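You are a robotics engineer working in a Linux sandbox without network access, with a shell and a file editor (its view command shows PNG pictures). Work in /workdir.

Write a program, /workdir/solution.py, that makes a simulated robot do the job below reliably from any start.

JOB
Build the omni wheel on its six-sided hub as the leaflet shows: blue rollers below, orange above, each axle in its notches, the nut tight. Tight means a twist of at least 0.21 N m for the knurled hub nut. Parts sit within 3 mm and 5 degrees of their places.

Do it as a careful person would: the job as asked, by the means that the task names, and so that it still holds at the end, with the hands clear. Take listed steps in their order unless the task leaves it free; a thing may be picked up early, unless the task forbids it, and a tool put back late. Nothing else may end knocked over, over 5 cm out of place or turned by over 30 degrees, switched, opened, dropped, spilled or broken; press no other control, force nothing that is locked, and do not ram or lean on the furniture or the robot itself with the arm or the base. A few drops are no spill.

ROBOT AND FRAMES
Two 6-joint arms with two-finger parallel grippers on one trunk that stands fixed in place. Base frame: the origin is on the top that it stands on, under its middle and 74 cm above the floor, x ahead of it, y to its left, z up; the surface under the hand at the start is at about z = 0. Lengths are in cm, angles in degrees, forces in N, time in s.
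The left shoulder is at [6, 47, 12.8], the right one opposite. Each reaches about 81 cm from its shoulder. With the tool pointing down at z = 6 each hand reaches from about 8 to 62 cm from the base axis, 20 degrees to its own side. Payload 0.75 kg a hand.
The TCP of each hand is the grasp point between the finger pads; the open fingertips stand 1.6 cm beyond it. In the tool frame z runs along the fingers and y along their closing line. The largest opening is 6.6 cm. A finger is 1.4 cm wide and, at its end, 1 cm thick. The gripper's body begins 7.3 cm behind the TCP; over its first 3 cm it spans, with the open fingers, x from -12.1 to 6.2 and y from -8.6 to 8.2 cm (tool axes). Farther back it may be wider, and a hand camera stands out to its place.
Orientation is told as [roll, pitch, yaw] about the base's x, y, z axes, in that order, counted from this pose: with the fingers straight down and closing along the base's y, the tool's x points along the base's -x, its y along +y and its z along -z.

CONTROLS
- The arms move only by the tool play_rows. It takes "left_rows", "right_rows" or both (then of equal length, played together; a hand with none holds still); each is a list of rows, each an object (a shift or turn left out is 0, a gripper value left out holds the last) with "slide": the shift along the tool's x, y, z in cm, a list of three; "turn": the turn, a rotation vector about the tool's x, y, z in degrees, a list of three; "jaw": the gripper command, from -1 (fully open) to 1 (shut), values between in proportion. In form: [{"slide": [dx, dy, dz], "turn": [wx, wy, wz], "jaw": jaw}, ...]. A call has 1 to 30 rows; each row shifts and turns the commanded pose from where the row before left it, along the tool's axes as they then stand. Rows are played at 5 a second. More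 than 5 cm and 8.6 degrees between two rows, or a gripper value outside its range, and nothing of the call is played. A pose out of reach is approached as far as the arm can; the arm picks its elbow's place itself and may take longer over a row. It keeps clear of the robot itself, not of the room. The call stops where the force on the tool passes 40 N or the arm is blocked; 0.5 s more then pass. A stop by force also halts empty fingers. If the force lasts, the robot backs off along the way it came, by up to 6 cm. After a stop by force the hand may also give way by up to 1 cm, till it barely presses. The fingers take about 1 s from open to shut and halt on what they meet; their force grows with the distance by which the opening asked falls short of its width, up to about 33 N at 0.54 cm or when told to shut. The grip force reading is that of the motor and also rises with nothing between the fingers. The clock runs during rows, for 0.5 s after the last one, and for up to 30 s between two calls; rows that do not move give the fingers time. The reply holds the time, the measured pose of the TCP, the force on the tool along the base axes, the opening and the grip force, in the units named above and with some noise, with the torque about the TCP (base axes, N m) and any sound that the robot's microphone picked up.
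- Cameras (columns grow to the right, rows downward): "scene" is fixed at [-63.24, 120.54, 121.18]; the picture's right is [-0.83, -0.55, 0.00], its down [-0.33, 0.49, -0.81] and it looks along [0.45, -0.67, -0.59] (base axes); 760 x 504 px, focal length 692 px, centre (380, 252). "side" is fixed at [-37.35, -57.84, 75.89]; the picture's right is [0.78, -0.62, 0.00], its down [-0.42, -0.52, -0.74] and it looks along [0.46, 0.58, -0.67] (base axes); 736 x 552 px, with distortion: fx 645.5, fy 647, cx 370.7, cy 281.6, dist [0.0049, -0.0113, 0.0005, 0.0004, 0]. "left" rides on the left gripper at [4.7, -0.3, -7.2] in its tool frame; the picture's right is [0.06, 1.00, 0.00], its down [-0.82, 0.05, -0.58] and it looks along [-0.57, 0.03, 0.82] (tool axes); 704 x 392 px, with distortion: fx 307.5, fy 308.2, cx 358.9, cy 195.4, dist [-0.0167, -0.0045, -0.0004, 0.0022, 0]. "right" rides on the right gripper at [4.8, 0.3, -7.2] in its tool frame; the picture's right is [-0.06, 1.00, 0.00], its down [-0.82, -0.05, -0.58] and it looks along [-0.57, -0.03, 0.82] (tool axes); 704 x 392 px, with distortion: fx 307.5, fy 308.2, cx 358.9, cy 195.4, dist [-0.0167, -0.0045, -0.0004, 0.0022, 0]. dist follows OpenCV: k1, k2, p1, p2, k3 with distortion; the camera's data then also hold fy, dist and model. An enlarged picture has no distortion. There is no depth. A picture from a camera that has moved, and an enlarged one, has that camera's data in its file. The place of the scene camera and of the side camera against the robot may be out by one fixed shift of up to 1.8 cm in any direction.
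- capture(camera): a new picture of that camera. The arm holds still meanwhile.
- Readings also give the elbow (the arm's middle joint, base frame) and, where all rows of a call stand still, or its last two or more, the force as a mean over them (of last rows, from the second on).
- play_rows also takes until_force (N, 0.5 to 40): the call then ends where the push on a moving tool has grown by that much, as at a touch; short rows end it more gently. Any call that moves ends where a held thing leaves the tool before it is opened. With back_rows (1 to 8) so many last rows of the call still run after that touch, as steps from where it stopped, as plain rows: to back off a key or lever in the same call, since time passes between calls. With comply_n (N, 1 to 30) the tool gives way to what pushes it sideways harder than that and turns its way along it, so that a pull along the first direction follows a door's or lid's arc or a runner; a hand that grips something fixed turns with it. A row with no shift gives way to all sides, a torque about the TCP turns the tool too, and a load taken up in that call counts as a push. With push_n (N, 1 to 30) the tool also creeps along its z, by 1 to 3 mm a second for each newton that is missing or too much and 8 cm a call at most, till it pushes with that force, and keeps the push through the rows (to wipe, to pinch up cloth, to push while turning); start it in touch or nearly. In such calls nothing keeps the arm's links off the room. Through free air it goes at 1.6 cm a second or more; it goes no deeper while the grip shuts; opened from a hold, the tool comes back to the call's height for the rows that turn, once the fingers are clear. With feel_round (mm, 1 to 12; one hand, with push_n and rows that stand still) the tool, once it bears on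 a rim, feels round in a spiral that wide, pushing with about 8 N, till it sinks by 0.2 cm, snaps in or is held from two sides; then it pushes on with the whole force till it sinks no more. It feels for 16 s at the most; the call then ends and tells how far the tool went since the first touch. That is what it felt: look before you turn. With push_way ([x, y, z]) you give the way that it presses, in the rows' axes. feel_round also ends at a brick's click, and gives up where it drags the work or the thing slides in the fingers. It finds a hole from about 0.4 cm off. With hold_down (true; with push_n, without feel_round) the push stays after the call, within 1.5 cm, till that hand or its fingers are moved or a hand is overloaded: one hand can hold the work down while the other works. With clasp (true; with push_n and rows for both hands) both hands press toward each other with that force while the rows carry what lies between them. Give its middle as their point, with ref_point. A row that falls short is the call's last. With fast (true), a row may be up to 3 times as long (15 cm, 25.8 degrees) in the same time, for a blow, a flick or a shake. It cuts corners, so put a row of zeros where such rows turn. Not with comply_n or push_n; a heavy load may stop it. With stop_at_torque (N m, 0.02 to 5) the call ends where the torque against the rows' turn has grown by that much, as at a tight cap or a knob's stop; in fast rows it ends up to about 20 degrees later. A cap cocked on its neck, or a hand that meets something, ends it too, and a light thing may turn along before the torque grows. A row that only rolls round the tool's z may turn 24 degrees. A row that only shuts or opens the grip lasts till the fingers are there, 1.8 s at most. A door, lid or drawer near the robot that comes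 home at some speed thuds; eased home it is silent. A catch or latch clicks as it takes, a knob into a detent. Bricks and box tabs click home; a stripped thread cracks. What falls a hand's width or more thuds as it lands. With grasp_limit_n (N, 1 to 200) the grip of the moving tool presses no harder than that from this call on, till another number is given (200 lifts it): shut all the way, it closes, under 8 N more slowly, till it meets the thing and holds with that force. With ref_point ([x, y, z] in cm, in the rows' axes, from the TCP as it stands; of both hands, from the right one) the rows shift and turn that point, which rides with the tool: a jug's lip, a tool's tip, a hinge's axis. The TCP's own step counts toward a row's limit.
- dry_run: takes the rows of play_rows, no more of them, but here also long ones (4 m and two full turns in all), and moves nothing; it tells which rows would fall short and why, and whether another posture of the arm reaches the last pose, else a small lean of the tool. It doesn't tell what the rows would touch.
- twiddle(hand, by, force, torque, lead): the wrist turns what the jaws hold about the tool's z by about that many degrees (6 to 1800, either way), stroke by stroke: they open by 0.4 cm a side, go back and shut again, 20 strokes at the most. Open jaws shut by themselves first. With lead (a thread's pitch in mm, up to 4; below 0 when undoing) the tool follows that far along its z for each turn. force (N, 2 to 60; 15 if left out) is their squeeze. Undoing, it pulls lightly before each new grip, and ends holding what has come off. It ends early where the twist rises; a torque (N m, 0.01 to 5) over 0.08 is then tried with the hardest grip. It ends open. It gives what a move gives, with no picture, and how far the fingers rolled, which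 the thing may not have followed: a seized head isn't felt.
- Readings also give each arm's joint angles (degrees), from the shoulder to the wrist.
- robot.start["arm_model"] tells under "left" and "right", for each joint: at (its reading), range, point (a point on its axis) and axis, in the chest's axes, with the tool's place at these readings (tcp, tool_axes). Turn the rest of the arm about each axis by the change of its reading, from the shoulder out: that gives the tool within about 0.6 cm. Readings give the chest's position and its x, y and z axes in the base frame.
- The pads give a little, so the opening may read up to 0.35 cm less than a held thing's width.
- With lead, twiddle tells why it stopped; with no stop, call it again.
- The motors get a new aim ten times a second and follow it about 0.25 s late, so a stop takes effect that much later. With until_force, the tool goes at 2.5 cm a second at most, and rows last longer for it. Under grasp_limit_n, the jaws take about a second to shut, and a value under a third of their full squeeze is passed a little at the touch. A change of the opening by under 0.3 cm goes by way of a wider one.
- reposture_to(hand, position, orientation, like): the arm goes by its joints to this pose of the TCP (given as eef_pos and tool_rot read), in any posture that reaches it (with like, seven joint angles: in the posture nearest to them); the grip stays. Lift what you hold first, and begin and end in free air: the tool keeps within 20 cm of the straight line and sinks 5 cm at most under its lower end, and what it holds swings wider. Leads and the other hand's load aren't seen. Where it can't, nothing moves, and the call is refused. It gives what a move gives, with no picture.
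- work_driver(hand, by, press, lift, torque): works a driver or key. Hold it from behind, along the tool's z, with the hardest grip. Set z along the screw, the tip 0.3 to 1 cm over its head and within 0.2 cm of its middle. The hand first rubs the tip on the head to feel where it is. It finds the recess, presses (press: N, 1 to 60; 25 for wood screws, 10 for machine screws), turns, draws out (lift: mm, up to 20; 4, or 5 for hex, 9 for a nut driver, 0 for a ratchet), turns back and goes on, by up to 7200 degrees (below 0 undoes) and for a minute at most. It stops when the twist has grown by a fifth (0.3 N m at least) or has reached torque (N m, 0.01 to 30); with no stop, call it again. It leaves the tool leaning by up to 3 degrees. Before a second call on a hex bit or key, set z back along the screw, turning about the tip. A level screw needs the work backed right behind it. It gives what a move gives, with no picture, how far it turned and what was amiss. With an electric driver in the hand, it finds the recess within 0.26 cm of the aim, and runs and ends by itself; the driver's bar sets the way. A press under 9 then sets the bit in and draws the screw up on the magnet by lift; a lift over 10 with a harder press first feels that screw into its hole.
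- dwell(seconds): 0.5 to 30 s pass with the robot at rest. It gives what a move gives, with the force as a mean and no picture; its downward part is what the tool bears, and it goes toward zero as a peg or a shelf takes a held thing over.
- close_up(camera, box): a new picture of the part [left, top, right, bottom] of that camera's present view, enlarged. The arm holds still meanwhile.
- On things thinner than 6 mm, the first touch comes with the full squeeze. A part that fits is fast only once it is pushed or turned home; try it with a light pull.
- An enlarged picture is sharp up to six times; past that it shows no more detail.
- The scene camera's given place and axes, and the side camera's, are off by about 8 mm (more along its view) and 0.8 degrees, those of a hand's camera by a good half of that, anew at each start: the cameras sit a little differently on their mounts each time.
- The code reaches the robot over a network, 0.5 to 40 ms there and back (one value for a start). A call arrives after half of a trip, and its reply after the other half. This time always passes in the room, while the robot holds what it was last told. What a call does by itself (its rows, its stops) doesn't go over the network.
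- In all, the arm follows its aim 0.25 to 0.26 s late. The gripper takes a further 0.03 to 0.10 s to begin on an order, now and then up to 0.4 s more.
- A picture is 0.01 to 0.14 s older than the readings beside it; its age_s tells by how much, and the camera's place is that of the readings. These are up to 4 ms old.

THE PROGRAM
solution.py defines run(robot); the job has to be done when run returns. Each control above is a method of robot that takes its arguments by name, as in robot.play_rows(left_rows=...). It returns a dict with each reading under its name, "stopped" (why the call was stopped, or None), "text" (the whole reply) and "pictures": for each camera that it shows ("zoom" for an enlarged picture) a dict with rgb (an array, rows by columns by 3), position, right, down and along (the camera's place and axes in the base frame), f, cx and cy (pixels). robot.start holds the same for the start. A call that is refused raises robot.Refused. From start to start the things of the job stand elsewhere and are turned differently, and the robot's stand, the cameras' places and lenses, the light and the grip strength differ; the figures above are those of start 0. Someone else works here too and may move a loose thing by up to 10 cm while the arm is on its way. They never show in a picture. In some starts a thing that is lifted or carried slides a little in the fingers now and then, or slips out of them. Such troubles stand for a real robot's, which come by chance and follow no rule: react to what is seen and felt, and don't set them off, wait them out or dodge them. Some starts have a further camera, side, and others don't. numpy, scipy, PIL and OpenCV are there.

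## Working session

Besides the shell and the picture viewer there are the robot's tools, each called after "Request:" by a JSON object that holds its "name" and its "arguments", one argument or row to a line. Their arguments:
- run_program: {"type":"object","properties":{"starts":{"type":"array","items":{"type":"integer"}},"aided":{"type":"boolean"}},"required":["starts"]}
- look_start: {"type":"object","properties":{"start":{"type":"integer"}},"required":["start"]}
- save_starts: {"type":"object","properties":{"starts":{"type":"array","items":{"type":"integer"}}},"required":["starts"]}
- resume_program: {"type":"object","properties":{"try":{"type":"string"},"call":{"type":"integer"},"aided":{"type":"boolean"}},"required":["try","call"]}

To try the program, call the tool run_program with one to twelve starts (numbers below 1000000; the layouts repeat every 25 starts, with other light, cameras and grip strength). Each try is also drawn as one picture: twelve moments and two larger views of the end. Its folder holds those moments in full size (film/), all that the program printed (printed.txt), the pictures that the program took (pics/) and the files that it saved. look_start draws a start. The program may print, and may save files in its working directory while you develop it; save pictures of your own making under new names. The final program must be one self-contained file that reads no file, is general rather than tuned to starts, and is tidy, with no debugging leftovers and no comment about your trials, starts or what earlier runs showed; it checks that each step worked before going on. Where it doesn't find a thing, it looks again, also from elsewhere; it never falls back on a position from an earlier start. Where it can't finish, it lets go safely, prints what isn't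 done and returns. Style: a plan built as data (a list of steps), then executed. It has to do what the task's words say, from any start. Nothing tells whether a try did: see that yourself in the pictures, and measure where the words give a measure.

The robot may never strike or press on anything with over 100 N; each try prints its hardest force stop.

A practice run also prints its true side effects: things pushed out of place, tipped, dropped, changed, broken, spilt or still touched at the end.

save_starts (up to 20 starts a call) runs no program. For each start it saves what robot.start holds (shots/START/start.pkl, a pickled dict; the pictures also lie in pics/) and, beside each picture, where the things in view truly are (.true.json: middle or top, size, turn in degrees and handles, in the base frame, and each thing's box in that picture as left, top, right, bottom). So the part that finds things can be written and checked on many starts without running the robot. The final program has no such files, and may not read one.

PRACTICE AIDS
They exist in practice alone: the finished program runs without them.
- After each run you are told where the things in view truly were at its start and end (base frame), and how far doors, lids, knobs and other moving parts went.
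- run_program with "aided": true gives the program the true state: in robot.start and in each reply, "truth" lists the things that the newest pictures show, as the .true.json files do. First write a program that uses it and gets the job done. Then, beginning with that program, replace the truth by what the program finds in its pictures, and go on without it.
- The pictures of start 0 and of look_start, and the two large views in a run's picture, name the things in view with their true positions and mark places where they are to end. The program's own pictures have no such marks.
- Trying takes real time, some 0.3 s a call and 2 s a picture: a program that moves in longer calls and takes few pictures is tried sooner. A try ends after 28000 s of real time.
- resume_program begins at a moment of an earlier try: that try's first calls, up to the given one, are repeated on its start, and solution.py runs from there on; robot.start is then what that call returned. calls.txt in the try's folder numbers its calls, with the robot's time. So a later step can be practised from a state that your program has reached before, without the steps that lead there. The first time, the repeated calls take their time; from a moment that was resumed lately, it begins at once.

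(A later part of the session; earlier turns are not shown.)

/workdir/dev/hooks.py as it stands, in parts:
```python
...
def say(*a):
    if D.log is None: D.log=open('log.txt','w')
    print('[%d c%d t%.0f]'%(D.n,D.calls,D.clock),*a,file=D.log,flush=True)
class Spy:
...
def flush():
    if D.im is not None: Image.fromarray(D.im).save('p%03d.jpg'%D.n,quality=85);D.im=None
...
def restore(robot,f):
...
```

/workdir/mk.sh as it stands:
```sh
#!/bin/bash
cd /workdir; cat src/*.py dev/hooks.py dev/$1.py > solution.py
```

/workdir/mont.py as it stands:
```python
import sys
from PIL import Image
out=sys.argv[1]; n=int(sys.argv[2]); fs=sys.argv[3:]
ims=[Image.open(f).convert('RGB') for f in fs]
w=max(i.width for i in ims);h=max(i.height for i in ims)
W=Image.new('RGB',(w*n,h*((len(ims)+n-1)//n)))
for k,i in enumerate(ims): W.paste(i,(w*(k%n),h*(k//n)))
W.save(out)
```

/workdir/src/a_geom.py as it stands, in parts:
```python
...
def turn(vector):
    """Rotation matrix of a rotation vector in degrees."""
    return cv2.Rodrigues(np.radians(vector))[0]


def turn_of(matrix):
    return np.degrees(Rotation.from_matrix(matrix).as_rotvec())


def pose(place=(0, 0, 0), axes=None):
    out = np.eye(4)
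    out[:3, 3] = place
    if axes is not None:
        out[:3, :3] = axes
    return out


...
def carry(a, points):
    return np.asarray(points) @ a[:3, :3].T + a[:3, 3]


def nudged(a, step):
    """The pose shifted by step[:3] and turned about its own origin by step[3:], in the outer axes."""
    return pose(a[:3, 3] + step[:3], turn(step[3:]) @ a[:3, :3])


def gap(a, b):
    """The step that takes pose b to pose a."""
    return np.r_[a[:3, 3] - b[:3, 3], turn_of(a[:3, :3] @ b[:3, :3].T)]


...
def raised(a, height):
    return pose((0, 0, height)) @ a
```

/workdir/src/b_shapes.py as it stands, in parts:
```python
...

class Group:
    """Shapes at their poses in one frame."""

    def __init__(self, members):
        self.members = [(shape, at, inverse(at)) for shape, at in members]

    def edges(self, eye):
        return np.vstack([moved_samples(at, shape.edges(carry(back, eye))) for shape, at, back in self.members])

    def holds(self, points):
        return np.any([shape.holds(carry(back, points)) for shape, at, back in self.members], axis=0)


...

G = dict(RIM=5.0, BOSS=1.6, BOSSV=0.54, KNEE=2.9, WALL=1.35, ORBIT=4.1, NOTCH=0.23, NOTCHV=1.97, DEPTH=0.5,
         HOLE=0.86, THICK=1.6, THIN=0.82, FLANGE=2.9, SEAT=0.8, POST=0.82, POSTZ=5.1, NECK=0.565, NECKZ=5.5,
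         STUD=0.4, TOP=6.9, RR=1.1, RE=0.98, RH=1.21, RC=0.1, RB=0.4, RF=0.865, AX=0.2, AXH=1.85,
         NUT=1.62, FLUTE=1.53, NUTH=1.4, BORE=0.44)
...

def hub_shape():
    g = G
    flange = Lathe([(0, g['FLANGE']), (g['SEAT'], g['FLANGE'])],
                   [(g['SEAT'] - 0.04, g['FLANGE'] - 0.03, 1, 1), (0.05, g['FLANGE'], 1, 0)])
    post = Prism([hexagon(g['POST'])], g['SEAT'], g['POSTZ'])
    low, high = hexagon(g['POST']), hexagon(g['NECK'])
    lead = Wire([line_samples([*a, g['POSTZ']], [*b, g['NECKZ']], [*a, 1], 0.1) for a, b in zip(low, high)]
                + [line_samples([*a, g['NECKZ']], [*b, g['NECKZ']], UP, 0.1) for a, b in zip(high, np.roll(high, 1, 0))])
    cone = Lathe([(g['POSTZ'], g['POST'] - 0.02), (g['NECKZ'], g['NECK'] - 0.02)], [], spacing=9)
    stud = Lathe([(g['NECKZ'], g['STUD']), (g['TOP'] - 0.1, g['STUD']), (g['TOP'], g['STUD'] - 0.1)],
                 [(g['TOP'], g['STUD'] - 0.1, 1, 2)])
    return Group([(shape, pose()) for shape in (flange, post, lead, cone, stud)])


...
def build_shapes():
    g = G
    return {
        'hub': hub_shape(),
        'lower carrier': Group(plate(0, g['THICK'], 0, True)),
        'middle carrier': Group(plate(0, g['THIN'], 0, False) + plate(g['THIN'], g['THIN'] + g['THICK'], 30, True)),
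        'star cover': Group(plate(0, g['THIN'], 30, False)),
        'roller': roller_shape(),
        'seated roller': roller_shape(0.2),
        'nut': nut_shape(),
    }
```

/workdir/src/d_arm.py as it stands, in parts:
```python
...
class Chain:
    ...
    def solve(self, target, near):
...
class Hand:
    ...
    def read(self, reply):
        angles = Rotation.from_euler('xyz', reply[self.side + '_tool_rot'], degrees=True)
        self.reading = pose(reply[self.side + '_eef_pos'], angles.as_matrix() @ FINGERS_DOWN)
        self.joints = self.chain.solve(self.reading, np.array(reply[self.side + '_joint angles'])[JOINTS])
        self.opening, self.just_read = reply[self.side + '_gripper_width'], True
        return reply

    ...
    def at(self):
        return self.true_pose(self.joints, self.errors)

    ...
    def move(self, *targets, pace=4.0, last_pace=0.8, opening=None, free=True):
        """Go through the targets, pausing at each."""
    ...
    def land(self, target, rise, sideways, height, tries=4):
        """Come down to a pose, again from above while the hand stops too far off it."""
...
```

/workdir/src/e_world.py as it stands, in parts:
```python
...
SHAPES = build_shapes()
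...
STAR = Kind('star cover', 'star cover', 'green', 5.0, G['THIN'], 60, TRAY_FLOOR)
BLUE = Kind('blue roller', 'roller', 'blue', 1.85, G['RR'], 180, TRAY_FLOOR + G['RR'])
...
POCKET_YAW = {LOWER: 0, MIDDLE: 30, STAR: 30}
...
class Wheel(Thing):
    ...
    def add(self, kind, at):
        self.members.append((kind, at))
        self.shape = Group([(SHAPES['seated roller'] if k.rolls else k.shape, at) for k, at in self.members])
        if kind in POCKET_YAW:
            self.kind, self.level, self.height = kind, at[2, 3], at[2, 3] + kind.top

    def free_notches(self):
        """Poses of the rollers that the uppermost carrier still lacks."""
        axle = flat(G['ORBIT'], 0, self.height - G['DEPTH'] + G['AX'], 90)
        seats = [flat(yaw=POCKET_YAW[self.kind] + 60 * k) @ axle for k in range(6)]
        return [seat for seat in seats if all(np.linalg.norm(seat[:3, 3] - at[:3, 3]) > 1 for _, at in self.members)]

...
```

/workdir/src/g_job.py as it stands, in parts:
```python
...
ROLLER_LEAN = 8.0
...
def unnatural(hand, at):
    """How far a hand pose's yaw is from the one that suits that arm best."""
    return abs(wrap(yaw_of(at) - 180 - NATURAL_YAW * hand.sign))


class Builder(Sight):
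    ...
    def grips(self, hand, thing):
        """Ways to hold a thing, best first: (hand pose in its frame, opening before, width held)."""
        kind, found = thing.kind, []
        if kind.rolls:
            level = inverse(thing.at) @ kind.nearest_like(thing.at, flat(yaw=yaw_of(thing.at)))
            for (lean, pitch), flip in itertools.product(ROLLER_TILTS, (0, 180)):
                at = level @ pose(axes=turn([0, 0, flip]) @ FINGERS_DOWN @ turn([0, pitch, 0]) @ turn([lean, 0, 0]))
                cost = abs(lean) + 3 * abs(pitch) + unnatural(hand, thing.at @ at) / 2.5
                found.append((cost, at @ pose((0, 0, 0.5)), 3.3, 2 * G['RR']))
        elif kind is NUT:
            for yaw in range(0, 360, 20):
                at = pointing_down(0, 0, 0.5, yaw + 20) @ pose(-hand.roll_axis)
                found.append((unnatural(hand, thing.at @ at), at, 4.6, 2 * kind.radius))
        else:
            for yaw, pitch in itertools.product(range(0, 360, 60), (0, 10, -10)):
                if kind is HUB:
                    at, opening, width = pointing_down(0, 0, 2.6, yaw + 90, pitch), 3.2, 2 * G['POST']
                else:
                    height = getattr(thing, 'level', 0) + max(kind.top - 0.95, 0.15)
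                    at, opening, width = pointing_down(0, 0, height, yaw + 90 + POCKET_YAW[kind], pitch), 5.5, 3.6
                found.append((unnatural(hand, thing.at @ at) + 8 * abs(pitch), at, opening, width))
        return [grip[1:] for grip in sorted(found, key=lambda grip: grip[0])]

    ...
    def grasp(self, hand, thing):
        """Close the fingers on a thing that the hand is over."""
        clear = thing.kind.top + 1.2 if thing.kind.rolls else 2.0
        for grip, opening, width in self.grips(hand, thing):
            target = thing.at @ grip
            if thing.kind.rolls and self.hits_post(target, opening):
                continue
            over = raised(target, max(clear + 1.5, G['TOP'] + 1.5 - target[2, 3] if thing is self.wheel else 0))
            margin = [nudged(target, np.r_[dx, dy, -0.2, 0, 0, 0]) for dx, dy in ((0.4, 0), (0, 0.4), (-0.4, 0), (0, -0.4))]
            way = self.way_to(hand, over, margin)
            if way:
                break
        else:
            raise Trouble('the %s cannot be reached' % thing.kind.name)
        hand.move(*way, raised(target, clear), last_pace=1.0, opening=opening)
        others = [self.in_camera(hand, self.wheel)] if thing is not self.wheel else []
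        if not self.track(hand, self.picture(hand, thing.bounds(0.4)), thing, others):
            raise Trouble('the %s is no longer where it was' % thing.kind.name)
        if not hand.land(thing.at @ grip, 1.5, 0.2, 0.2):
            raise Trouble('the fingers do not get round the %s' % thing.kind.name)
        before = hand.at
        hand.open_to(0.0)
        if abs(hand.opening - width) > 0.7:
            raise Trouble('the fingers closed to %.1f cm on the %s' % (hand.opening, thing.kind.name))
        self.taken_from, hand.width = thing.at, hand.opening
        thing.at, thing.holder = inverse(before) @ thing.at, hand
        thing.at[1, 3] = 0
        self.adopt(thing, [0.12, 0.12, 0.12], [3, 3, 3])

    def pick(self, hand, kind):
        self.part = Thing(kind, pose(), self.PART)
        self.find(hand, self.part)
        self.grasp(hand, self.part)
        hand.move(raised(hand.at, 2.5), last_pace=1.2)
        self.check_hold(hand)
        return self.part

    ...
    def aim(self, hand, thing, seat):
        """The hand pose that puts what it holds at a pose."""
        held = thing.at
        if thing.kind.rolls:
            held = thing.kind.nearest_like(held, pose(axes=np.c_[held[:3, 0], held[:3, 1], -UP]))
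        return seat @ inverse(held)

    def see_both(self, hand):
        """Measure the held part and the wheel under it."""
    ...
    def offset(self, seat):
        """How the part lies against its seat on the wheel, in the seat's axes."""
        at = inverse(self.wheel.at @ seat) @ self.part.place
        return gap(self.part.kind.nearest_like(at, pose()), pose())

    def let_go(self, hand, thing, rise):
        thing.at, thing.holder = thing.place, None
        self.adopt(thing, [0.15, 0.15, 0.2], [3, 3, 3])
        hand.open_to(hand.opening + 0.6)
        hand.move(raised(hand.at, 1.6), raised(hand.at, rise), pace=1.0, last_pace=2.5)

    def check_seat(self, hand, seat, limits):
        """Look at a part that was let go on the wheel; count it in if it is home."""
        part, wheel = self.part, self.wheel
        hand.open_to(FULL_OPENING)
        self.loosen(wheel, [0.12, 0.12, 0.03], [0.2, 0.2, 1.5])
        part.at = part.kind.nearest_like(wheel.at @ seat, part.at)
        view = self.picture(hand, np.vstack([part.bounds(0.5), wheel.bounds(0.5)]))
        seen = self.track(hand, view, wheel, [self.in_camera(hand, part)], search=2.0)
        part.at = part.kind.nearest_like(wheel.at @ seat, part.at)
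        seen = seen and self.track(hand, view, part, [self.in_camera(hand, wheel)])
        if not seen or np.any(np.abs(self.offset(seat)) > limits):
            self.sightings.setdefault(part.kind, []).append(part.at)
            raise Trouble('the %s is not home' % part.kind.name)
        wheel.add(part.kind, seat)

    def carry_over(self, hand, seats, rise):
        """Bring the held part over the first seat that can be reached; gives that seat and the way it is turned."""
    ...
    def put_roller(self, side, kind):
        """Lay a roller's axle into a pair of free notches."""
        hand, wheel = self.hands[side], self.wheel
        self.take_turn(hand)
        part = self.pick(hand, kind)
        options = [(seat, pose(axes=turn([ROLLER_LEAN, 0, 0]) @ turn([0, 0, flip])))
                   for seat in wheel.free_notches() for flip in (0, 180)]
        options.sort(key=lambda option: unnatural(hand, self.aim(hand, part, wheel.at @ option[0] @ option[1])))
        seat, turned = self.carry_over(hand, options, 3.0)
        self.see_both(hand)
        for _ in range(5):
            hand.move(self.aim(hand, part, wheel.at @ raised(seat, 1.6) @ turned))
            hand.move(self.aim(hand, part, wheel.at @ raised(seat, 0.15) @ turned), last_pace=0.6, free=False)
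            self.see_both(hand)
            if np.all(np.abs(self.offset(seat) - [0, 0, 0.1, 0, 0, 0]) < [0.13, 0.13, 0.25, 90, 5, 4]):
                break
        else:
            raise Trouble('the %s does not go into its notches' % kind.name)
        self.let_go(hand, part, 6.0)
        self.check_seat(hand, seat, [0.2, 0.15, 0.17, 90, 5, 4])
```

```bash
cd /workdir; grep -v "^ \[" runs/018_start3/log.txt | cut -c1-190 | tail -n +14 | head -120
```

```text
[3 c68 t72] grasp lower carrier w 3.63 in hand [0.14 0.   0.7 ]
[3 c69 t74]  move l [17.8 21.6  3.6] yaw -112 miss [-0.1   0.07 -0.14]
[3 c71 t77]  move l [16.9 -1.5  8.6] yaw -106 miss [-0.2  -0.08  0.09]
[4 c72 t77]    fit 0.80 n456 inn [-0.01  0.18 -0.01 -0.27  0.25  0.09] sd [0.13 0.13 0.14 3.36]
[4 c72 t77]    track lower carrier True [0.8] 0.1s
[4 c72 t77]    recognise wheel  [0.87 0.82 0.86 0.32 0.27 0.34 0.31 0.32 0.31] 0.3s
[4 c72 t77]    fit 0.84 n162 inn [-0.    0.09 -0.14  0.29 -3.9   5.67] sd [1.01 0.84 0.61 6.55]
[4 c72 t77]    track wheel True [0.87 0.82 0.86 0.32 0.27 0.34 0.31 0.32 0.31 0.84] 0.4s
[4 c72 t77] see_both in hand [-0.    0.    0.59] w 3.61 wheel [16.94 -1.14  0.11] 45.9
[4 c73 t79]  move l [16.9 -1.2  6.5] yaw -104 miss [ 0.05  0.11 -0.04]
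[4 c74 t80]  move l [16.9 -1.2  8. ] yaw -104 miss [ 0.13  0.15 -0.1 ]
[4 c75 t82]  move l [16.9 -1.2  6.5] yaw -104 miss [-0.12 -0.07  0.14]
[4 c76 t85]  move l [16.9 -1.1  1.6] yaw -104 miss [-0.05 -0.09  0.05]
[5 c77 t85]    fit 0.73 n320 inn [-0.    0.01  0.01 -0.15 -0.01  0.  ] sd [0.06 0.06 0.06 1.51]
[5 c77 t85]    track lower carrier True [0.73] 0.1s
[5 c77 t85]    fit 0.80 n256 inn [ 0.02  0.22  0.03 -0.54 -0.33  0.72] sd [0.07 0.08 0.06 1.85]
[5 c77 t85]    track wheel True [0.8] 0.1s
[5 c77 t85] see_both in hand [-0.01  0.    0.59] w 3.61 wheel [16.93 -1.31  0.12] 44.8
[5 c77 t85] OFFSET [ 0.03  0.08  0.04  0.07 -0.01  0.51]
[5 c79 t88]  move l [16.9 -1.1 10.2] yaw -104 miss [ 0.05  0.   -0.24]
[6 c81 t90]    recognise wheel  [0.78 0.78 0.78 0.28 0.28 0.26] 0.4s
[6 c81 t90]    fit 0.79 n299 inn [-0.13 -0.19  0.03  0.05  0.08 -0.36] sd [0.13 0.12 0.09 1.31]
[6 c81 t90]    track wheel True [0.78 0.78 0.78 0.28 0.28 0.26] 0.5s
[6 c81 t90]    fit 0.82 n592 inn [-0.   -0.03 -0.09 -0.02  1.12 -1.71] sd [0.64 0.33 0.28 3.14]
[6 c81 t90]    track lower carrier True [0.82] 0.1s
[6 c81 t90] OFFSET [0.06 0.04 0.06 0.03 0.05 2.04]
[6 c81 t90] TRUTH hub [17.3 -0.9  3.5] -76.0 0 [('low', 'r0.0', 1.6, -74.0, 0)]
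[6 c81 t90] STEP 4 put_roller
[6 c83 t93]  move l [10.1 18.6  6.8] yaw -90 miss [ 0.12 -0.28 -0.01]
[7 c84 t93]    recognise blue roller  [0.89] 0.1s
[7 c84 t93]    fit 0.89 n250 inn [ 0.    0.   -0.    0.01  0.   -0.  ] sd [1.   0.85 0.64 6.77]
[7 c84 t93] inspect blue roller True [ 9.1  19.14  1.59] -82.0
[7 c86 t96]  move l [ 9.1 19.1  3.4] yaw -82 miss [-0.   -0.05  0.09]
[8 c87 t96]    fit 0.86 n260 inn [ 0.01 -0.04 -0.    0.14  0.01 -0.01] sd [0.04 0.05 0.05 1.75]
[8 c87 t96]    track blue roller True [0.86] 0.1s
[8 c88 t98]  move l [ 9.1 19.1  1.1] yaw -82 miss [-0.01 -0.03 -0.03]
[8 c89 t99] grasp blue roller w 2.02 in hand [ 0.02  0.   -0.53]
[8 c90 t100]  move l [ 9.2 19.2  3.5] yaw -82 miss [ 0.06  0.11 -0.16]
[8 c92 t105]  move l [20.7 -2.4  4.7] yaw -105 miss [0.19 0.12 0.02]
[9 c93 t105]    fit 0.86 n187 inn [-0.    0.11 -0.02 -0.42  0.05 -0.14] sd [0.13 0.13 0.14 3.36]
[9 c93 t105]    track blue roller True [0.86] 0.1s
[9 c93 t105]    recognise wheel  [0.76] 0.1s
[9 c93 t105]    fit 0.76 n421 inn [-0.03 -0.02 -0.2  -0.27  1.15 -1.64] sd [0.1  0.16 0.11 0.79]
[9 c93 t105]    track wheel True [0.76] 0.5s
[9 c93 t105] see_both in hand [-0.05  0.   -0.6 ] w 2.02 wheel [16.85 -1.25  0.08] 47.2
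[9 c94 t107]  move l [20.8 -2.1  3.2] yaw -103 miss [-0.04 -0.03 -0.27]
[9 c95 t108]  move l [20.8 -2.1  1.7] yaw -103 miss [-0.04 -0.06  0.12]
[10 c96 t108]    fit 0.87 n162 inn [-0.    0.   -0.   -0.11 -0.17  0.22] sd [0.06 0.06 0.06 2.45]
[10 c96 t108]    track blue roller True [0.87] 0.1s
[10 c96 t108]    fit 0.78 n367 inn [ 0.01  0.   -0.02 -0.13 -0.06  0.03] sd [0.06 0.06 0.05 0.61]
[10 c96 t108]    track wheel True [0.78] 0.1s
[10 c96 t108] see_both in hand [-0.05  0.   -0.61] w 2.02 wheel [16.86 -1.24  0.08] 47.2
[10 c96 t108] OFFSET [-0.08  0.04  0.26 -0.   -0.12 -0.28]
[10 c98 t111]  move l [20.8 -2.   7.6] yaw -103 miss [-0.06  0.1  -0.16]
[11 c100 t112]    recognise wheel  [0.73] 0.1s
[11 c100 t112]    fit 0.73 n748 inn [-0.25 -0.04  0.05 -0.73  3.48 -4.79] sd [0.13 0.11 0.09 1.25]
[11 c100 t112]    track wheel True [0.73] 0.4s
[11 c100 t112]    fit 0.89 n222 inn [-0.02 -0.01  0.06  0.18  0.2  -0.26] sd [0.21 0.21 0.22 3.05]
[11 c100 t112]    track blue roller True [0.89] 0.1s
[11 c100 t112] OFFSET [-0.02  0.03 -0.05  0.   -0.22  0.3 ]
[11 c100 t112] TRUTH hub [17.1 -0.9  3.5] -75.0 0 [('low', 'r0.0', 1.6, -68.0, 0), ('blu', 'r4.0', 2.0, -97.0, 4)]
[11 c100 t112] STEP 5 put_roller
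[11 c102 t116]  move l [ 5.4 17.8  6.8] yaw -90 miss [0.02 0.03 0.19]
[12 c103 t116]    recognise blue roller  [0.87] 0.1s
[12 c103 t116]    fit 0.87 n253 inn [-0.   -0.    0.    0.    0.   -0.01] sd [1.   0.85 0.64 6.74]
[12 c103 t116] inspect blue roller True [ 4.27 18.42  1.55] -81.8
[12 c105 t120]  move l [ 4.3 18.4  3.3] yaw -82 miss [-0.1   0.05 -0.12]
[13 c106 t120]    fit 0.86 n257 inn [-0.01 -0.05 -0.01  0.23  0.06 -0.01] sd [0.04 0.05 0.05 1.76]
[13 c106 t120]    track blue roller True [0.86] 0.1s
[13 c107 t122]  move l [ 4.3 18.4  1. ] yaw -82 miss [-0.02 -0.12 -0.14]
[13 c108 t123] grasp blue roller w 2.06 in hand [ 0.12  0.   -0.64]
[13 c109 t124]  move l [ 4.3 18.3  3.3] yaw -82 miss [-0.08 -0.03  0.05]
[13 c111 t128]  move l [12.6 -0.8  4.5] yaw -97 miss [0.06 0.04 0.01]
[14 c112 t128]    fit 0.82 n201 inn [ 0.01 -0.01 -0.05 -0.29  0.02 -0.06] sd [0.13 0.13 0.14 3.36]
[14 c112 t128]    track blue roller True [0.82] 0.1s
[14 c112 t128]    recognise wheel  [0.71] 0.1s
[14 c112 t128]    fit 0.67 n473 inn [ 0.02  0.03  0.02 -0.51 -0.29 -0.36] sd [0.11 0.17 0.1  0.64]
[14 c112 t128]    track wheel True [0.71 0.67] 0.6s
[14 c112 t128] see_both in hand [ 0.15  0.   -0.67] w 2.06 wheel [16.64 -1.18  0.06] 52.8
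[14 c113 t130]  move l [12.6 -0.8  3.1] yaw -97 miss [-0.13  0.08  0.05]
[14 c114 t131]  move l [12.6 -0.8  1.6] yaw -97 miss [ 0.   -0.07  0.51]
[15 c115 t131]    fit 0.82 n201 inn [-0.    0.   -0.01 -0.05  0.08 -0.12] sd [0.06 0.06 0.06 2.45]
[15 c115 t131]    track blue roller True [0.82] 0.1s
[15 c115 t131]    recognise wheel  [0.67] 0.1s
[15 c115 t131]    fit 0.68 n426 inn [ 0.05  0.01  0.02 -0.13  0.23 -0.23] sd [0.06 0.06 0.05 0.61]
[15 c115 t131]    track wheel True [0.67] 0.5s
[15 c115 t131] see_both in hand [ 0.16  0.   -0.68] w 2.06 wheel [16.68 -1.2   0.06] 53.0
[15 c115 t131] OFFSET [ 0.04 -0.03  0.68  0.   -0.07  0.05]
[15 c116 t134]  move l [12.7 -0.8  3.1] yaw -97 miss [ 0.18 -0.03 -0.01]
[15 c117 t136]  move l [12.7 -0.8  1.6] yaw -97 miss [-0.15 -0.34  0.86]
[16 c118 t136]    fit 0.84 n200 inn [-0.   -0.    0.01  0.09 -0.06  0.08] sd [0.06 0.06 0.06 2.59]
[16 c118 t136]    track blue roller True [0.84] 0.1s
[16 c118 t136]    recognise wheel  [0.37 0.25 0.23] 0.2s
[16 c118 t136]    track wheel False [0.37 0.25 0.23] 0.5s
[16 c118 t136] Traceback (most recent call last):
  File "solution.py", line 1472, in run
    snapshot(b,k);say('STEP',k,n);getattr(b,n)(*a);truth_line()
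                                  ~~~~~~~~~~~~^^^^
  File "solution.py", line 1369, in put_roller
    self.see_both(hand)
    ~~~~~~~~~~~~~^^^^^^
  File "solution.py", line 1402, in <lambda>
    old=getattr(cls,name);setattr(cls,name,lambda *a,**k:f(old,*a,**k))
                                                         ~^^^^^^^^^^^^
  File "solution.py", line 1428, in _
    D.scores=[];t=time.process_time();r=old(s,hand,*a,**k)
                                        ~~~^^^^^^^^^^^^^^^
  File "solution.py", line 1248, in see_both
    raise Trouble('the wheel is no longer where it was')
<run_path>.Trouble: the wheel is no longer where it was

[16 c118 t136] [-0.09  0.37 -0.92 -0.09  2.1  -2.23  0.58  0.28  0.07 -0.03 -0.1  -0.09  0.43  0.38 -0.3  -0.46 -0.5 ] 
[16 c118 t136] [-0.09 -0.26 -0.3   1.23 -0.45 -2.71  0.03 -0.11  0.05  0.05 -0.01  0.24 -0.11 -0.12  0.02 -0.78  0.29] 
```

```bash
cd /workdir; python - <<'EOF'
def sub(f,a,b,n=1):
    s=open(f).read();assert a in s,(f,a);open(f,'w').write(s.replace(a,b) if n==0 else s.replace(a,b,n))
sub('src/b_shapes.py','DEPTH=0.5,','DEPTH=0.55,')
sub('src/b_shapes.py','''class Group:''','''class Screen:
    """A shape that hides what lies behind it and shows no edges of its own."""

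    def __init__(self, shape):
        self.holds = shape.holds

    def edges(self, eye):
        return np.zeros((0, 9))


class Group:''')
sub('src/b_shapes.py','def hub_shape():','def hub_parts():')
sub('src/b_shapes.py',"    return Group([(shape, pose()) for shape in (flange, post, lead, cone, stud)])","    return flange, post, lead, cone, stud")
sub('src/b_shapes.py',"""    g = G
    return {
        'hub': hub_shape(),""","""    g = G
    flange, post, lead, cone, stud = hub_parts()
    return {
        'hub': Group([(shape, pose()) for shape in (flange, post, lead, cone, stud)]),
        'post': Group([(shape, pose()) for shape in (post, lead, cone, stud)]),
        'stud': Group([(shape, pose()) for shape in (Screen(post), cone, stud)]),""")
sub('src/e_world.py','''        self.members.append((kind, at))
        self.shape = Group([(SHAPES['seated roller'] if k.rolls else k.shape, at) for k, at in self.members])
        if kind in POCKET_YAW:
            self.kind, self.level, self.height = kind, at[2, 3], at[2, 3] + kind.top
''','''        self.members.append((kind, at))
        if kind in POCKET_YAW:
            self.kind, self.level, self.height = kind, at[2, 3], at[2, 3] + kind.top
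        self.shape = Group([(SHAPES['stud'], pose())] + [
            (SHAPES['seated roller'] if k.rolls else k.shape, at) for k, at in self.members[1:]
            if at[2, 3] > self.level - (1 if self.kind is STAR and k.rolls else 0.1)])
''')
sub('src/g_job.py',"at @ pose((0, 0, 0.5)), 3.3","at @ pose((0, 0, 0.36)), 3.3")
sub('src/g_job.py',"hand.land(thing.at @ grip, 1.5, 0.2, 0.2)","hand.land(thing.at @ grip, 1.5, 0.2, 0.12)")
sub('src/g_job.py','''        options = [(seat, pose(axes=turn([ROLLER_LEAN, 0, 0]) @ turn([0, 0, flip])))
                   for seat in wheel.free_notches() for flip in (0, 180)]
        options.sort(key=lambda option: unnatural(hand, self.aim(hand, part, wheel.at @ option[0] @ option[1])))
''','''        options = [(seat, pose(axes=turn([lean, 0, 0]) @ turn([0, 0, flip])), lean)
                   for seat in wheel.free_notches() for flip in (0, 180) for lean in (18, 13, 8)]
        options.sort(key=lambda option: unnatural(hand, self.aim(hand, part, wheel.at @ option[0] @ option[1])) - 10 * option[2])
        options = [option[:2] for option in options]
''')
sub('src/g_job.py','''            hand.move(self.aim(hand, part, wheel.at @ raised(seat, 1.6) @ turned))
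            hand.move(self.aim(hand, part, wheel.at @ raised(seat, 0.15) @ turned), last_pace=0.6, free=False)
            self.see_both(hand)
            if np.all(np.abs(self.offset(seat) - [0, 0, 0.1, 0, 0, 0]) < [0.13, 0.13, 0.25, 90, 5, 4]):
''','''            corners = carry(self.aim(hand, part, seat @ turned), [[x, y, 0] for x in (-0.7, 0.7) for y in (-2.05, 2.05)])
            rise = max(0.25, wheel.height + 0.15 - corners[np.hypot(*corners[:, :2].T) < G['ORBIT'], 2].min())
            hand.move(self.aim(hand, part, wheel.at @ raised(seat, rise + 1.5) @ turned))
            hand.move(self.aim(hand, part, wheel.at @ raised(seat, rise) @ turned), last_pace=0.6, free=False)
            self.see_both(hand)
            if np.all(np.abs(self.offset(seat) - [0, 0, rise, 0, 0, 0]) < [0.13, 0.13, 0.25, 90, 5, 4]):
''')
sub('src/g_job.py','''        hand.move(raised(hand.at, 1.6), raised(hand.at, rise), pace=1.0, last_pace=2.5)''','''        back = hand.at @ pose((0, 0, -1.8))
        hand.move(back, raised(back, rise - 1.8), pace=1.0, last_pace=2.5)''')
sub('src/g_job.py','''        wheel.add(part.kind, seat)
''','''        if not part.kind.rolls:
            wheel.at = nudged(wheel.at, np.r_[0, 0, 0, 0, 0, self.offset(seat)[5]])
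        wheel.add(part.kind, seat)
''')
EOF
./mk.sh e9
```

```text
(no output)
```

Request:
{"name": "resume_program", "arguments": {
  "try": "017_start3",
  "call": 56,
  "aided": true
}}

```text
start 3: the program ran to its end; ended at 177 s after 107 calls; force stops 0; side effects: omni blue is still touched; picture: runs/019_start3/film.png
truly, at the start (base frame, cm): six-sided hub middle [17.4, -1.0, 3.5], turned -77.0 degrees; lower carrier middle [18.2, 21.8, 1.2], turned -83.0 degrees; middle carrier middle [16.5, -14.5, 1.6], turned -82.0 degrees; star cover middle [18.3, -27.0, 0.8], turned -82.0 degrees; blue roller middle [3.1, 32.8, 1.5], turned -83.0 degrees; blue roller middle [4.0, 25.9, 1.5], turned -83.0 degrees; blue roller middle [4.9, 18.9, 1.5], turned -83.0 degrees; blue roller middle [7.9, 33.4, 1.5], turned -83.0 degrees; blue roller middle [8.8, 26.5, 1.5], turned -83.0 degrees; blue roller middle [9.7, 19.5, 1.5], turned -83.0 degrees; orange roller middle [3.0, -15.8, 1.5], turned -82.0 degrees; orange roller middle [4.0, -22.7, 1.5], turned -82.0 degrees; orange roller middle [5.0, -29.6, 1.5], turned -82.0 degrees; orange roller middle [7.7, -15.1, 1.5], turned -82.0 degrees; orange roller middle [8.7, -22.0, 1.5], turned -82.0 degrees; orange roller middle [9.7, -29.0, 1.5], turned -82.0 degrees
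truly, at the end (base frame, cm): six-sided hub middle [17.3, -1.2, 3.6], turned -75.0 degrees; lower carrier middle [17.3, -1.1, 1.8], turned -71.0 degrees; middle carrier middle [16.5, -14.5, 1.6], turned -82.0 degrees; star cover middle [18.3, -27.0, 0.8], turned -82.0 degrees; blue roller middle [3.2, 32.8, 1.5], turned -83.0 degrees; blue roller middle [4.0, 25.9, 1.5], turned -83.0 degrees; blue roller middle [19.9, 1.9, 2.5], turned -41.0 degrees; blue roller middle [13.1, -0.3, 2.7], turned -107.0 degrees; blue roller middle [14.7, -4.2, 1.9], turned -41.0 degrees; blue roller middle [21.2, -2.0, 2.4], turned -101.0 degrees; orange roller middle [3.0, -15.8, 1.5], turned -82.0 degrees; orange roller middle [4.0, -22.7, 1.5], turned -82.0 degrees; orange roller middle [5.0, -29.6, 1.5], turned -82.0 degrees; orange roller middle [7.7, -15.1, 1.5], turned -82.0 degrees; orange roller middle [8.7, -22.0, 1.5], turned -82.0 degrees; orange roller middle [9.7, -29.0, 1.5], turned -82.0 degrees
7 uble('the wheel is no longer where it was')
<run_path>.Trouble: the wheel is no longer where it was
```

```bash
cd /workdir; cat > lg.sh <<'EOF'
#!/bin/bash
grep -E "STEP|OFFSET|TRUTH|grasp|Trouble|Error|!!|sound|False|TWIST|NOTE" /workdir/runs/$1/log.txt | cut -c1-${2:-260}
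EOF
chmod +x lg.sh; ./lg.sh 019_start3
```

```text
[0 c57 t57] STEP 3 put_plate
[3 c68 t73] grasp lower carrier w 3.65 in hand [0.04 0.   0.65]
[5 c75 t82] OFFSET [ 0.07 -0.04  0.07 -0.05 -0.61  0.69]
[6 c79 t87] OFFSET [ 0.07  0.04  0.08 -0.03 -0.06  1.58]
[6 c79 t87] OFFSET [ 0.07  0.04  0.08 -0.03 -0.06  1.58]
[6 c79 t87] TRUTH hub [17.4 -1.1  3.5] -77.0 0 [('low', 'r0.1', 1.6, -75.0, 0)]
[6 c79 t87] STEP 4 put_roller
[8 c87 t96] grasp blue roller w 2.02 in hand [ 0.09  0.   -0.29]
[10 c94 t104] OFFSET [-0.08  0.07  0.28  0.    0.74 -0.41]
[11 c98 t110] OFFSET [-0.06  0.06 -0.03 -0.   -0.02 -0.03]
[11 c98 t110] TRUTH hub [17.4 -1.1  3.5] -77.0 0 [('low', 'r0.1', 1.6, -75.0, 0), ('blu', 'r4.1', 2.0, -105.0, 19)]
[11 c98 t110] STEP 5 put_roller
[13 c106 t120] grasp blue roller w 2.01 in hand [ 0.08  0.   -0.38]
[15 c117 t129] OFFSET [-0.03  0.    0.42 -0.01  0.88  1.26]
[16 c121 t134] OFFSET [ 0.03  0.01  0.04 -0.   -0.25 -0.11]
[16 c121 t134] TRUTH hub [17.4 -1.1  3.5] -77.0 0 [('low', 'r0.1', 1.6, -77.0, 0), ('blu', 'r4.1', 2.0, -47.0, 18), ('blu', 'r4.0', 2.0, -107.0, 18)]
[16 c121 t134] STEP 6 put_roller
[18 c129 t145] grasp blue roller w 2.06 in hand [ 0.    0.   -0.26]
[20 c140 t153] OFFSET [-0.01 -0.02  0.44 -0.   -1.   -0.36]
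[21 c144 t158] OFFSET [ 0.01  0.07 -0.01 -0.   -0.08 -0.2 ]
[21 c144 t158] TRUTH hub [17.4 -1.1  3.5] -76.0 0 [('low', 'r0.0', 1.6, -76.0, 0), ('blu', 'r4.0', 2.0, -46.0, 15), ('blu', 'r4.0', 2.0, -46.0, 14), ('blu', 'r4.0', 2.0, -106.0, 17)]
[21 c144 t158] STEP 7 put_roller
[23 c152 t168] grasp blue roller w 2.06 in hand [-0.15  0.   -0.3 ]
[25 c163 t177]    track wheel False [0.3  0.33 0.22] 0.6s
    snapshot(b,k);say('STEP',k,n);getattr(b,n)(*a);truth_line()
    raise Trouble('the wheel is no longer where it was')
<run_path>.Trouble: the wheel is no longer where it was
```

```bash
cd /workdir; sed -n '/STEP 7/,/Trace/p' runs/019_start3/log.txt | cut -c1-180; python mont.py v/m.png 2 runs/019_start3/p0{15,16,20,21,24,25}.jpg
```

```text
[21 c144 t158] STEP 7 put_roller
[21 c146 t163]  move l [ 7.9 32.4  6.8] yaw -90 miss [ 0.05 -0.01 -0.06]
[22 c147 t163]    recognise blue roller  [0.9] 0.1s
[22 c147 t163]    fit 0.90 n254 inn [-0.   -0.   -0.    0.    0.01 -0.01] sd [1.   0.85 0.64 6.75]
[22 c147 t163] inspect blue roller True [ 7.43 32.92  1.71] -82.6
[22 c149 t165]  move l [ 7.4 32.9  3.6] yaw -83 miss [ 0.12 -0.01 -0.14]
[23 c150 t165]    fit 0.90 n256 inn [-0.01 -0.01 -0.03  0.07  0.06 -0.04] sd [0.04 0.05 0.05 1.76]
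[23 c150 t165]    track blue roller True [0.9] 0.1s
[23 c151 t166]  move l [ 7.4 32.9  1.4] yaw -83 miss [-0.04  0.15  0.06]
[23 c152 t168] grasp blue roller w 2.06 in hand [-0.15  0.   -0.3 ]
[23 c153 t169]  move l [ 7.3 33.1  3.9] yaw -83 miss [0.04 0.12 0.08]
[23 c159 t174]  move l [13.1 -0.2  4.7] yaw -106 miss [0.17 0.08 0.25]
[24 c160 t174]    fit 0.82 n202 inn [ 0.01 -0.05 -0.   -0.22  0.16 -0.3 ] sd [0.13 0.13 0.14 3.36]
[24 c160 t174]    track blue roller True [0.82] 0.1s
[24 c160 t174]    recognise wheel  [0.23 0.72 0.29] 0.2s
[24 c160 t174]    fit 0.71 n427 inn [ 0.09  0.18  0.15 -0.   -0.34  0.32] sd [0.11 0.18 0.11 0.64]
[24 c160 t174]    track wheel True [0.23 0.72 0.29] 0.5s
[24 c160 t174] see_both in hand [-0.11  0.01 -0.27] w 2.06 wheel [16.99 -1.48 -0.06] 43.8
[24 c161 t176]  move l [13.1 -0.2  3.5] yaw -106 miss [-0.01  0.18 -0.06]
[24 c162 t177]  move l [13.1 -0.2  2. ] yaw -106 miss [-0.4  -0.38  0.64]
[25 c163 t177]    fit 0.86 n203 inn [-0.    0.   -0.01  0.02 -0.01 -0.01] sd [0.06 0.06 0.06 2.45]
[25 c163 t177]    track blue roller True [0.86] 0.1s
[25 c163 t177]    recognise wheel  [0.3  0.33 0.22] 0.3s
[25 c163 t177]    track wheel False [0.3  0.33 0.22] 0.6s
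[25 c163 t177] Traceback (most recent call last):
```

View /workdir/v/m.png

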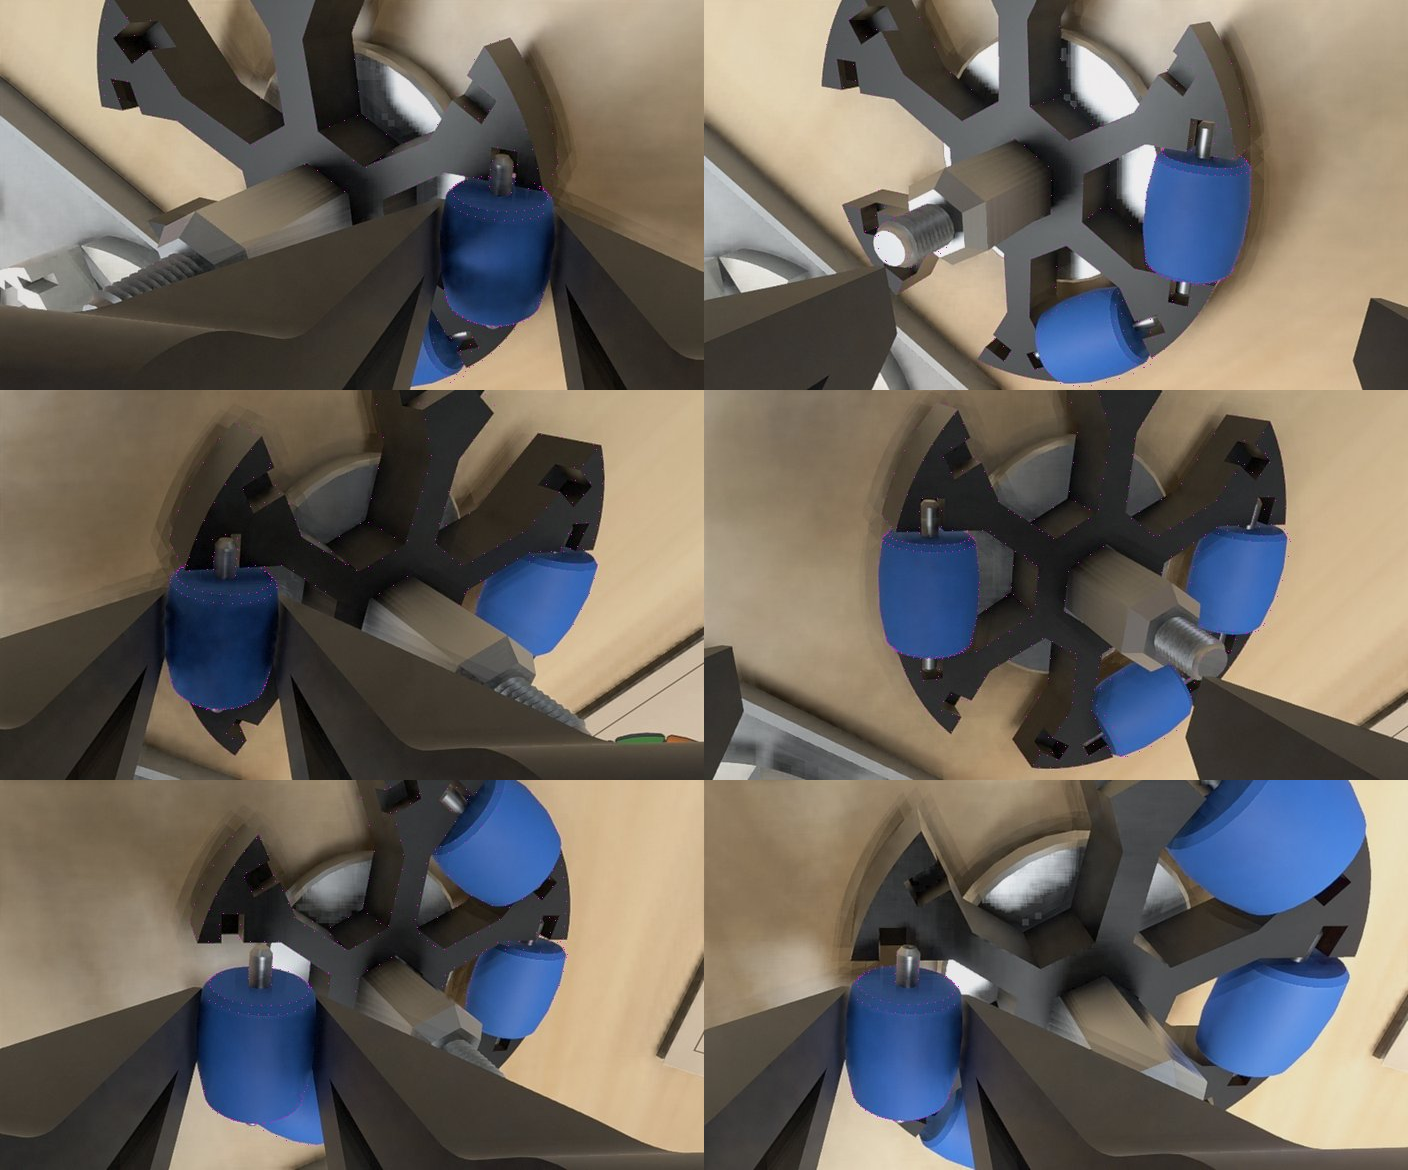

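```bash
cd /workdir; cat > dev/e12.py <<'EOF'
def run(robot):
    robot=Spy(robot);b,k=restore(robot,'/workdir/runs/019_start3/state07.pkl')
    hand=b.hands[0];wheel=b.wheel;self=b
    try:
        part=b.pick(hand,BLUE)
        options = [(seat, pose(axes=turn([lean, 0, 0]) @ turn([0, 0, flip])), lean)
                   for seat in wheel.free_notches() for flip in (0, 180) for lean in (18, 13, 8)]
        options.sort(key=lambda option: unnatural(hand, self.aim(hand, part, wheel.at @ option[0] @ option[1])) - 10 * option[2])
        seat,turned=b.carry_over(hand,[o[:2] for o in options],3.0)
        say('NOTE lean',turn_of(turned[:3,:3]),hand.joints);b.see_both(hand)
        for rep in range(2):
          for r in (3.5,1.95,1.5,1.1,.75,.45):
            t=self.aim(hand, part, wheel.at @ raised(seat, r) @ turned)
            hand.move(t,free=r>1.4);say('NOTE',r,gap(hand.at,t),'lag',hand.chain.solve(hand.command,hand.joints)-hand.joints)
            if r<1.6: b.see_both(hand);b.offset(seat)
        p=robot.capture(camera='scene')['pictures']['scene'];Image.fromarray(p['rgb']).save('sc.png')
    except Exception: say(traceback.format_exc())
    flush()
EOF
./mk.sh e12
```

```text
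(no output)
```

Request:
{"name": "resume_program", "arguments": {
  "try": "019_start3",
  "call": 144
}}

```text
start 3: the program ran to its end; ended at 194 s after 38 calls; force stops 0; side effects: omni blue is still touched; omni blue does not stay where it was left; picture: runs/020_start3/film.png
truly, at the start (base frame, cm): six-sided hub middle [17.4, -1.0, 3.5], turned -77.0 degrees; lower carrier middle [18.2, 21.8, 1.2], turned -83.0 degrees; middle carrier middle [16.5, -14.5, 1.6], turned -82.0 degrees; star cover middle [18.3, -27.0, 0.8], turned -82.0 degrees; blue roller middle [3.1, 32.8, 1.5], turned -83.0 degrees; blue roller middle [4.0, 25.9, 1.5], turned -83.0 degrees; blue roller middle [4.9, 18.9, 1.5], turned -83.0 degrees; blue roller middle [7.9, 33.4, 1.5], turned -83.0 degrees; blue roller middle [8.8, 26.5, 1.5], turned -83.0 degrees; blue roller middle [9.7, 19.5, 1.5], turned -83.0 degrees; orange roller middle [3.0, -15.8, 1.5], turned -82.0 degrees; orange roller middle [4.0, -22.7, 1.5], turned -82.0 degrees; orange roller middle [5.0, -29.6, 1.5], turned -82.0 degrees; orange roller middle [7.7, -15.1, 1.5], turned -82.0 degrees; orange roller middle [8.7, -22.0, 1.5], turned -82.0 degrees; orange roller middle [9.7, -29.0, 1.5], turned -82.0 degrees
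truly, at the end (base frame, cm): six-sided hub middle [17.4, -1.0, 3.5], turned -78.0 degrees; lower carrier middle [17.4, -1.0, 1.6], turned -81.0 degrees; middle carrier middle [16.5, -14.5, 1.6], turned -82.0 degrees; star cover middle [18.3, -27.0, 0.8], turned -82.0 degrees; blue roller middle [3.1, 32.8, 1.5], turned -83.0 degrees; blue roller middle [4.0, 25.9, 1.5], turned -83.0 degrees; blue roller middle [20.5, 1.6, 2.0], turned -51.0 degrees; blue roller middle [13.6, 0.4, 2.5], turned -111.0 degrees; blue roller middle [14.0, -3.7, 2.6], turned -51.0 degrees; blue roller middle [21.1, -2.5, 2.0], turned -111.0 degrees; orange roller middle [3.0, -15.8, 1.5], turned -82.0 degrees; orange roller middle [4.0, -22.7, 1.5], turned -82.0 degrees; orange roller middle [5.0, -29.6, 1.5], turned -82.0 degrees; orange roller middle [7.7, -15.1, 1.5], turned -82.0 degrees; orange roller middle [8.7, -22.0, 1.5], turned -82.0 degrees; orange roller middle [9.7, -29.0, 1.5], turned -82.0 degrees
```

```bash
cd /workdir; ./lg.sh 020_start3; grep -n "fit " runs/020_start3/log.txt | cut -c1-150
```

```text
[2 c153 t168] grasp blue roller w 2.03 in hand [-0.13  0.   -0.26]
[2 c160 t174] NOTE lean [13.  0.  0.] [ 86.99  24.62  88.6  -13.78  61.54 -10.97]
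[3 c162 t176] NOTE 3.5 [-0.11  0.03 -0.11  0.14  0.16  0.12] lag [-0.23 -1.71 -0.87 -0.06 -0.16 -0.23]
[3 c163 t178] NOTE 1.95 [-0.05 -0.1  -0.11 -0.15  0.21  0.22] lag [-0.23 -0.5  -0.13 -0.34  0.05  0.14]
[3 c164 t179] NOTE 1.5 [ 0.01  0.03 -0.1   0.15  0.14  0.02] lag [-0.07 -0.49 -0.1  -0.45 -0.11  0.23]
[4 c165 t179] OFFSET [ 0.02 -0.02  1.37 -0.    0.    0.44]
[4 c166 t180] NOTE 1.1 [ 0.1   0.03 -0.15 -0.1  -0.38 -0.04] lag [-0.09 -0.41 -0.45  0.    0.34 -0.4 ]
[5 c167 t180] OFFSET [-0.05  0.1   0.95  0.    0.22 -0.07]
[5 c168 t182] NOTE 0.75 [ 0.09  0.01 -0.12  0.19 -0.46 -0.07] lag [-0.26 -0.58 -0.34  0.59  0.05 -0.66]
[6 c169 t182] OFFSET [-0.03  0.07  0.62  0.    0.06 -0.01]
[6 c170 t184] NOTE 0.45 [-0.11 -0.03  0.02 -0.13  0.52 -0.04] lag [-0.16 -0.35 -0.38 -0.01  0.19 -0.27]
[7 c171 t184] OFFSET [ 0.07 -0.04  0.49  0.   -0.08  0.63]
[7 c172 t186] NOTE 3.5 [-0.08 -0.04 -0.17  0.05  0.06 -0.34] lag [ 0.26 -2.13 -0.93 -0.25  0.21 -0.12]
[7 c173 t188] NOTE 1.95 [ 0.01 -0.08 -0.01  0.09 -0.18  0.06] lag [-0.01 -0.69  0.08 -0.02 -0.16 -0.05]
[7 c174 t188] NOTE 1.5 [-0.15  0.12 -0.07  0.33  0.27  0.14] lag [-0.19 -0.56  0.06 -0.14 -0.25 -0.12]
[8 c175 t188] OFFSET [ 0.14 -0.16  1.42 -0.02  0.65  2.8 ]
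[8 c176 t190] NOTE 1.1 [-0.06 -0.03  0.21 -0.09 -0.12 -0.19] lag [-0.3  -1.87 -0.02 -0.14 -0.25 -0.23]
[9 c177 t190] OFFSET [ 0.07 -0.04  1.3  -0.    0.09  0.01]
[9 c178 t192] NOTE 0.75 [-0.01  0.02  0.01 -0.13 -0.04 -0.1 ] lag [-0.31 -0.36 -0.23  0.1   0.16 -0.17]
[10 c179 t192] OFFSET [-0.   -0.03  0.76 -0.   -0.08 -0.04]
[10 c180 t194] NOTE 0.45 [-0.02 -0.02  0.05 -0.07  0.04 -0.15] lag [-0.29 -0.3  -0.22 -0.01 -0.01  0.12]
[11 c181 t194] OFFSET [ 0.03 -0.02  0.49 -0.   -0.26 -0.01]
3:[1 c148 t163]    fit 0.91 n253 inn [ 0.  0. -0. -0.  0. -0.] sd [1.   0.85 0.64 6.76]
6:[2 c151 t165]    fit 0.91 n256 inn [-0.04 -0.03 -0.02  0.06  0.05  0.02] sd [0.04 0.05 0.05 1.76]
13:[3 c161 t174]    fit 0.80 n202 inn [ 0.    0.02 -0.03 -0.33 -0.09  0.09] sd [0.13 0.13 0.14 3.36]
16:[3 c161 t174]    fit 0.72 n404 inn [ 0.09  0.11  0.   -0.45 -0.74  0.7 ] sd [0.11 0.18 0.11 0.64]
25:[4 c165 t179]    fit 0.85 n201 inn [ 0.    0.01 -0.01 -0.16  0.16 -0.23] sd [0.06 0.06 0.06 2.46]
28:[4 c165 t179]    fit 0.66 n431 inn [ 0.02 -0.01 -0.05 -0.16 -0.27  0.01] sd [0.06 0.06 0.05 0.6 ]
34:[5 c167 t180]    fit 0.86 n196 inn [ 0.    0.   -0.    0.03 -0.08  0.08] sd [0.06 0.06 0.06 2.6 ]
37:[5 c167 t180]    fit 0.66 n442 inn [-0.02  0.   -0.01 -0.18 -0.12 -0.04] sd [0.06 0.06 0.05 0.59]
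43:[6 c169 t182]    fit 0.83 n182 inn [-0.   -0.    0.01 -0.24  0.07 -0.13] sd [0.06 0.06 0.06 2.74]
46:[6 c169 t182]    fit 0.66 n427 inn [ 0.02 -0.01 -0.01 -0.01  0.05  0.  ] sd [0.06 0.06 0.05 0.59]
52:[7 c171 t184]    fit 0.83 n188 inn [-0.   -0.   -0.01  0.15  0.02  0.01] sd [0.06 0.06 0.06 2.86]
55:[7 c171 t184]    fit 0.65 n422 inn [-0.04  0.05 -0.02 -0.22  0.02  0.77] sd [0.06 0.05 0.05 0.59]
65:[8 c175 t188]    fit 0.85 n201 inn [ 0.   -0.    0.    0.13 -0.03  0.06] sd [0.06 0.06 0.06 3.  ]
68:[8 c175 t188]    fit 0.69 n433 inn [-0.03  0.01  0.01 -0.93 -1.61  2.06] sd [0.06 0.06 0.05 0.6 ]
74:[9 c177 t190]    fit 0.85 n198 inn [-0.    0.    0.   -0.04 -0.   -0.01] sd [0.06 0.06 0.06 3.12]
77:[9 c177 t190]    fit 0.65 n423 inn [-0.02  0.02 -0.01 -0.24 -0.15  0.09] sd [0.06 0.06 0.05 0.59]
83:[10 c179 t192]    fit 0.82 n193 inn [-0.    0.   -0.    0.03  0.01  0.03] sd [0.06 0.06 0.06 3.24]
86:[10 c179 t192]    fit 0.65 n428 inn [ 0.02 -0.   -0.01 -0.01 -0.04  0.05] sd [0.06 0.06 0.05 0.59]
92:[11 c181 t194]    fit 0.81 n186 inn [ 0.   -0.    0.   -0.09  0.06 -0.06] sd [0.06 0.06 0.06 3.35]
95:[11 c181 t194]    fit 0.66 n419 inn [ 0.02  0.01 -0.    0.06  0.01  0.13] sd [0.06 0.05 0.05 0.59]
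```

```bash
cd /workdir; python mont.py v/m.png 2 runs/020_start3/p00{3,5,7,8}.jpg runs/020_start3/p011.jpg runs/020_start3/sc.png; ls runs/020_start3/film | tr '\n' ' '
```

```text
00_56s.png 01_67s.png 02_79s.png 03_85s.png 04_101s.png 05_114s.png 06_128s.png 07_145s.png 08_163s.png 09_174s.png 10_194s.png 11_194s.png 
```

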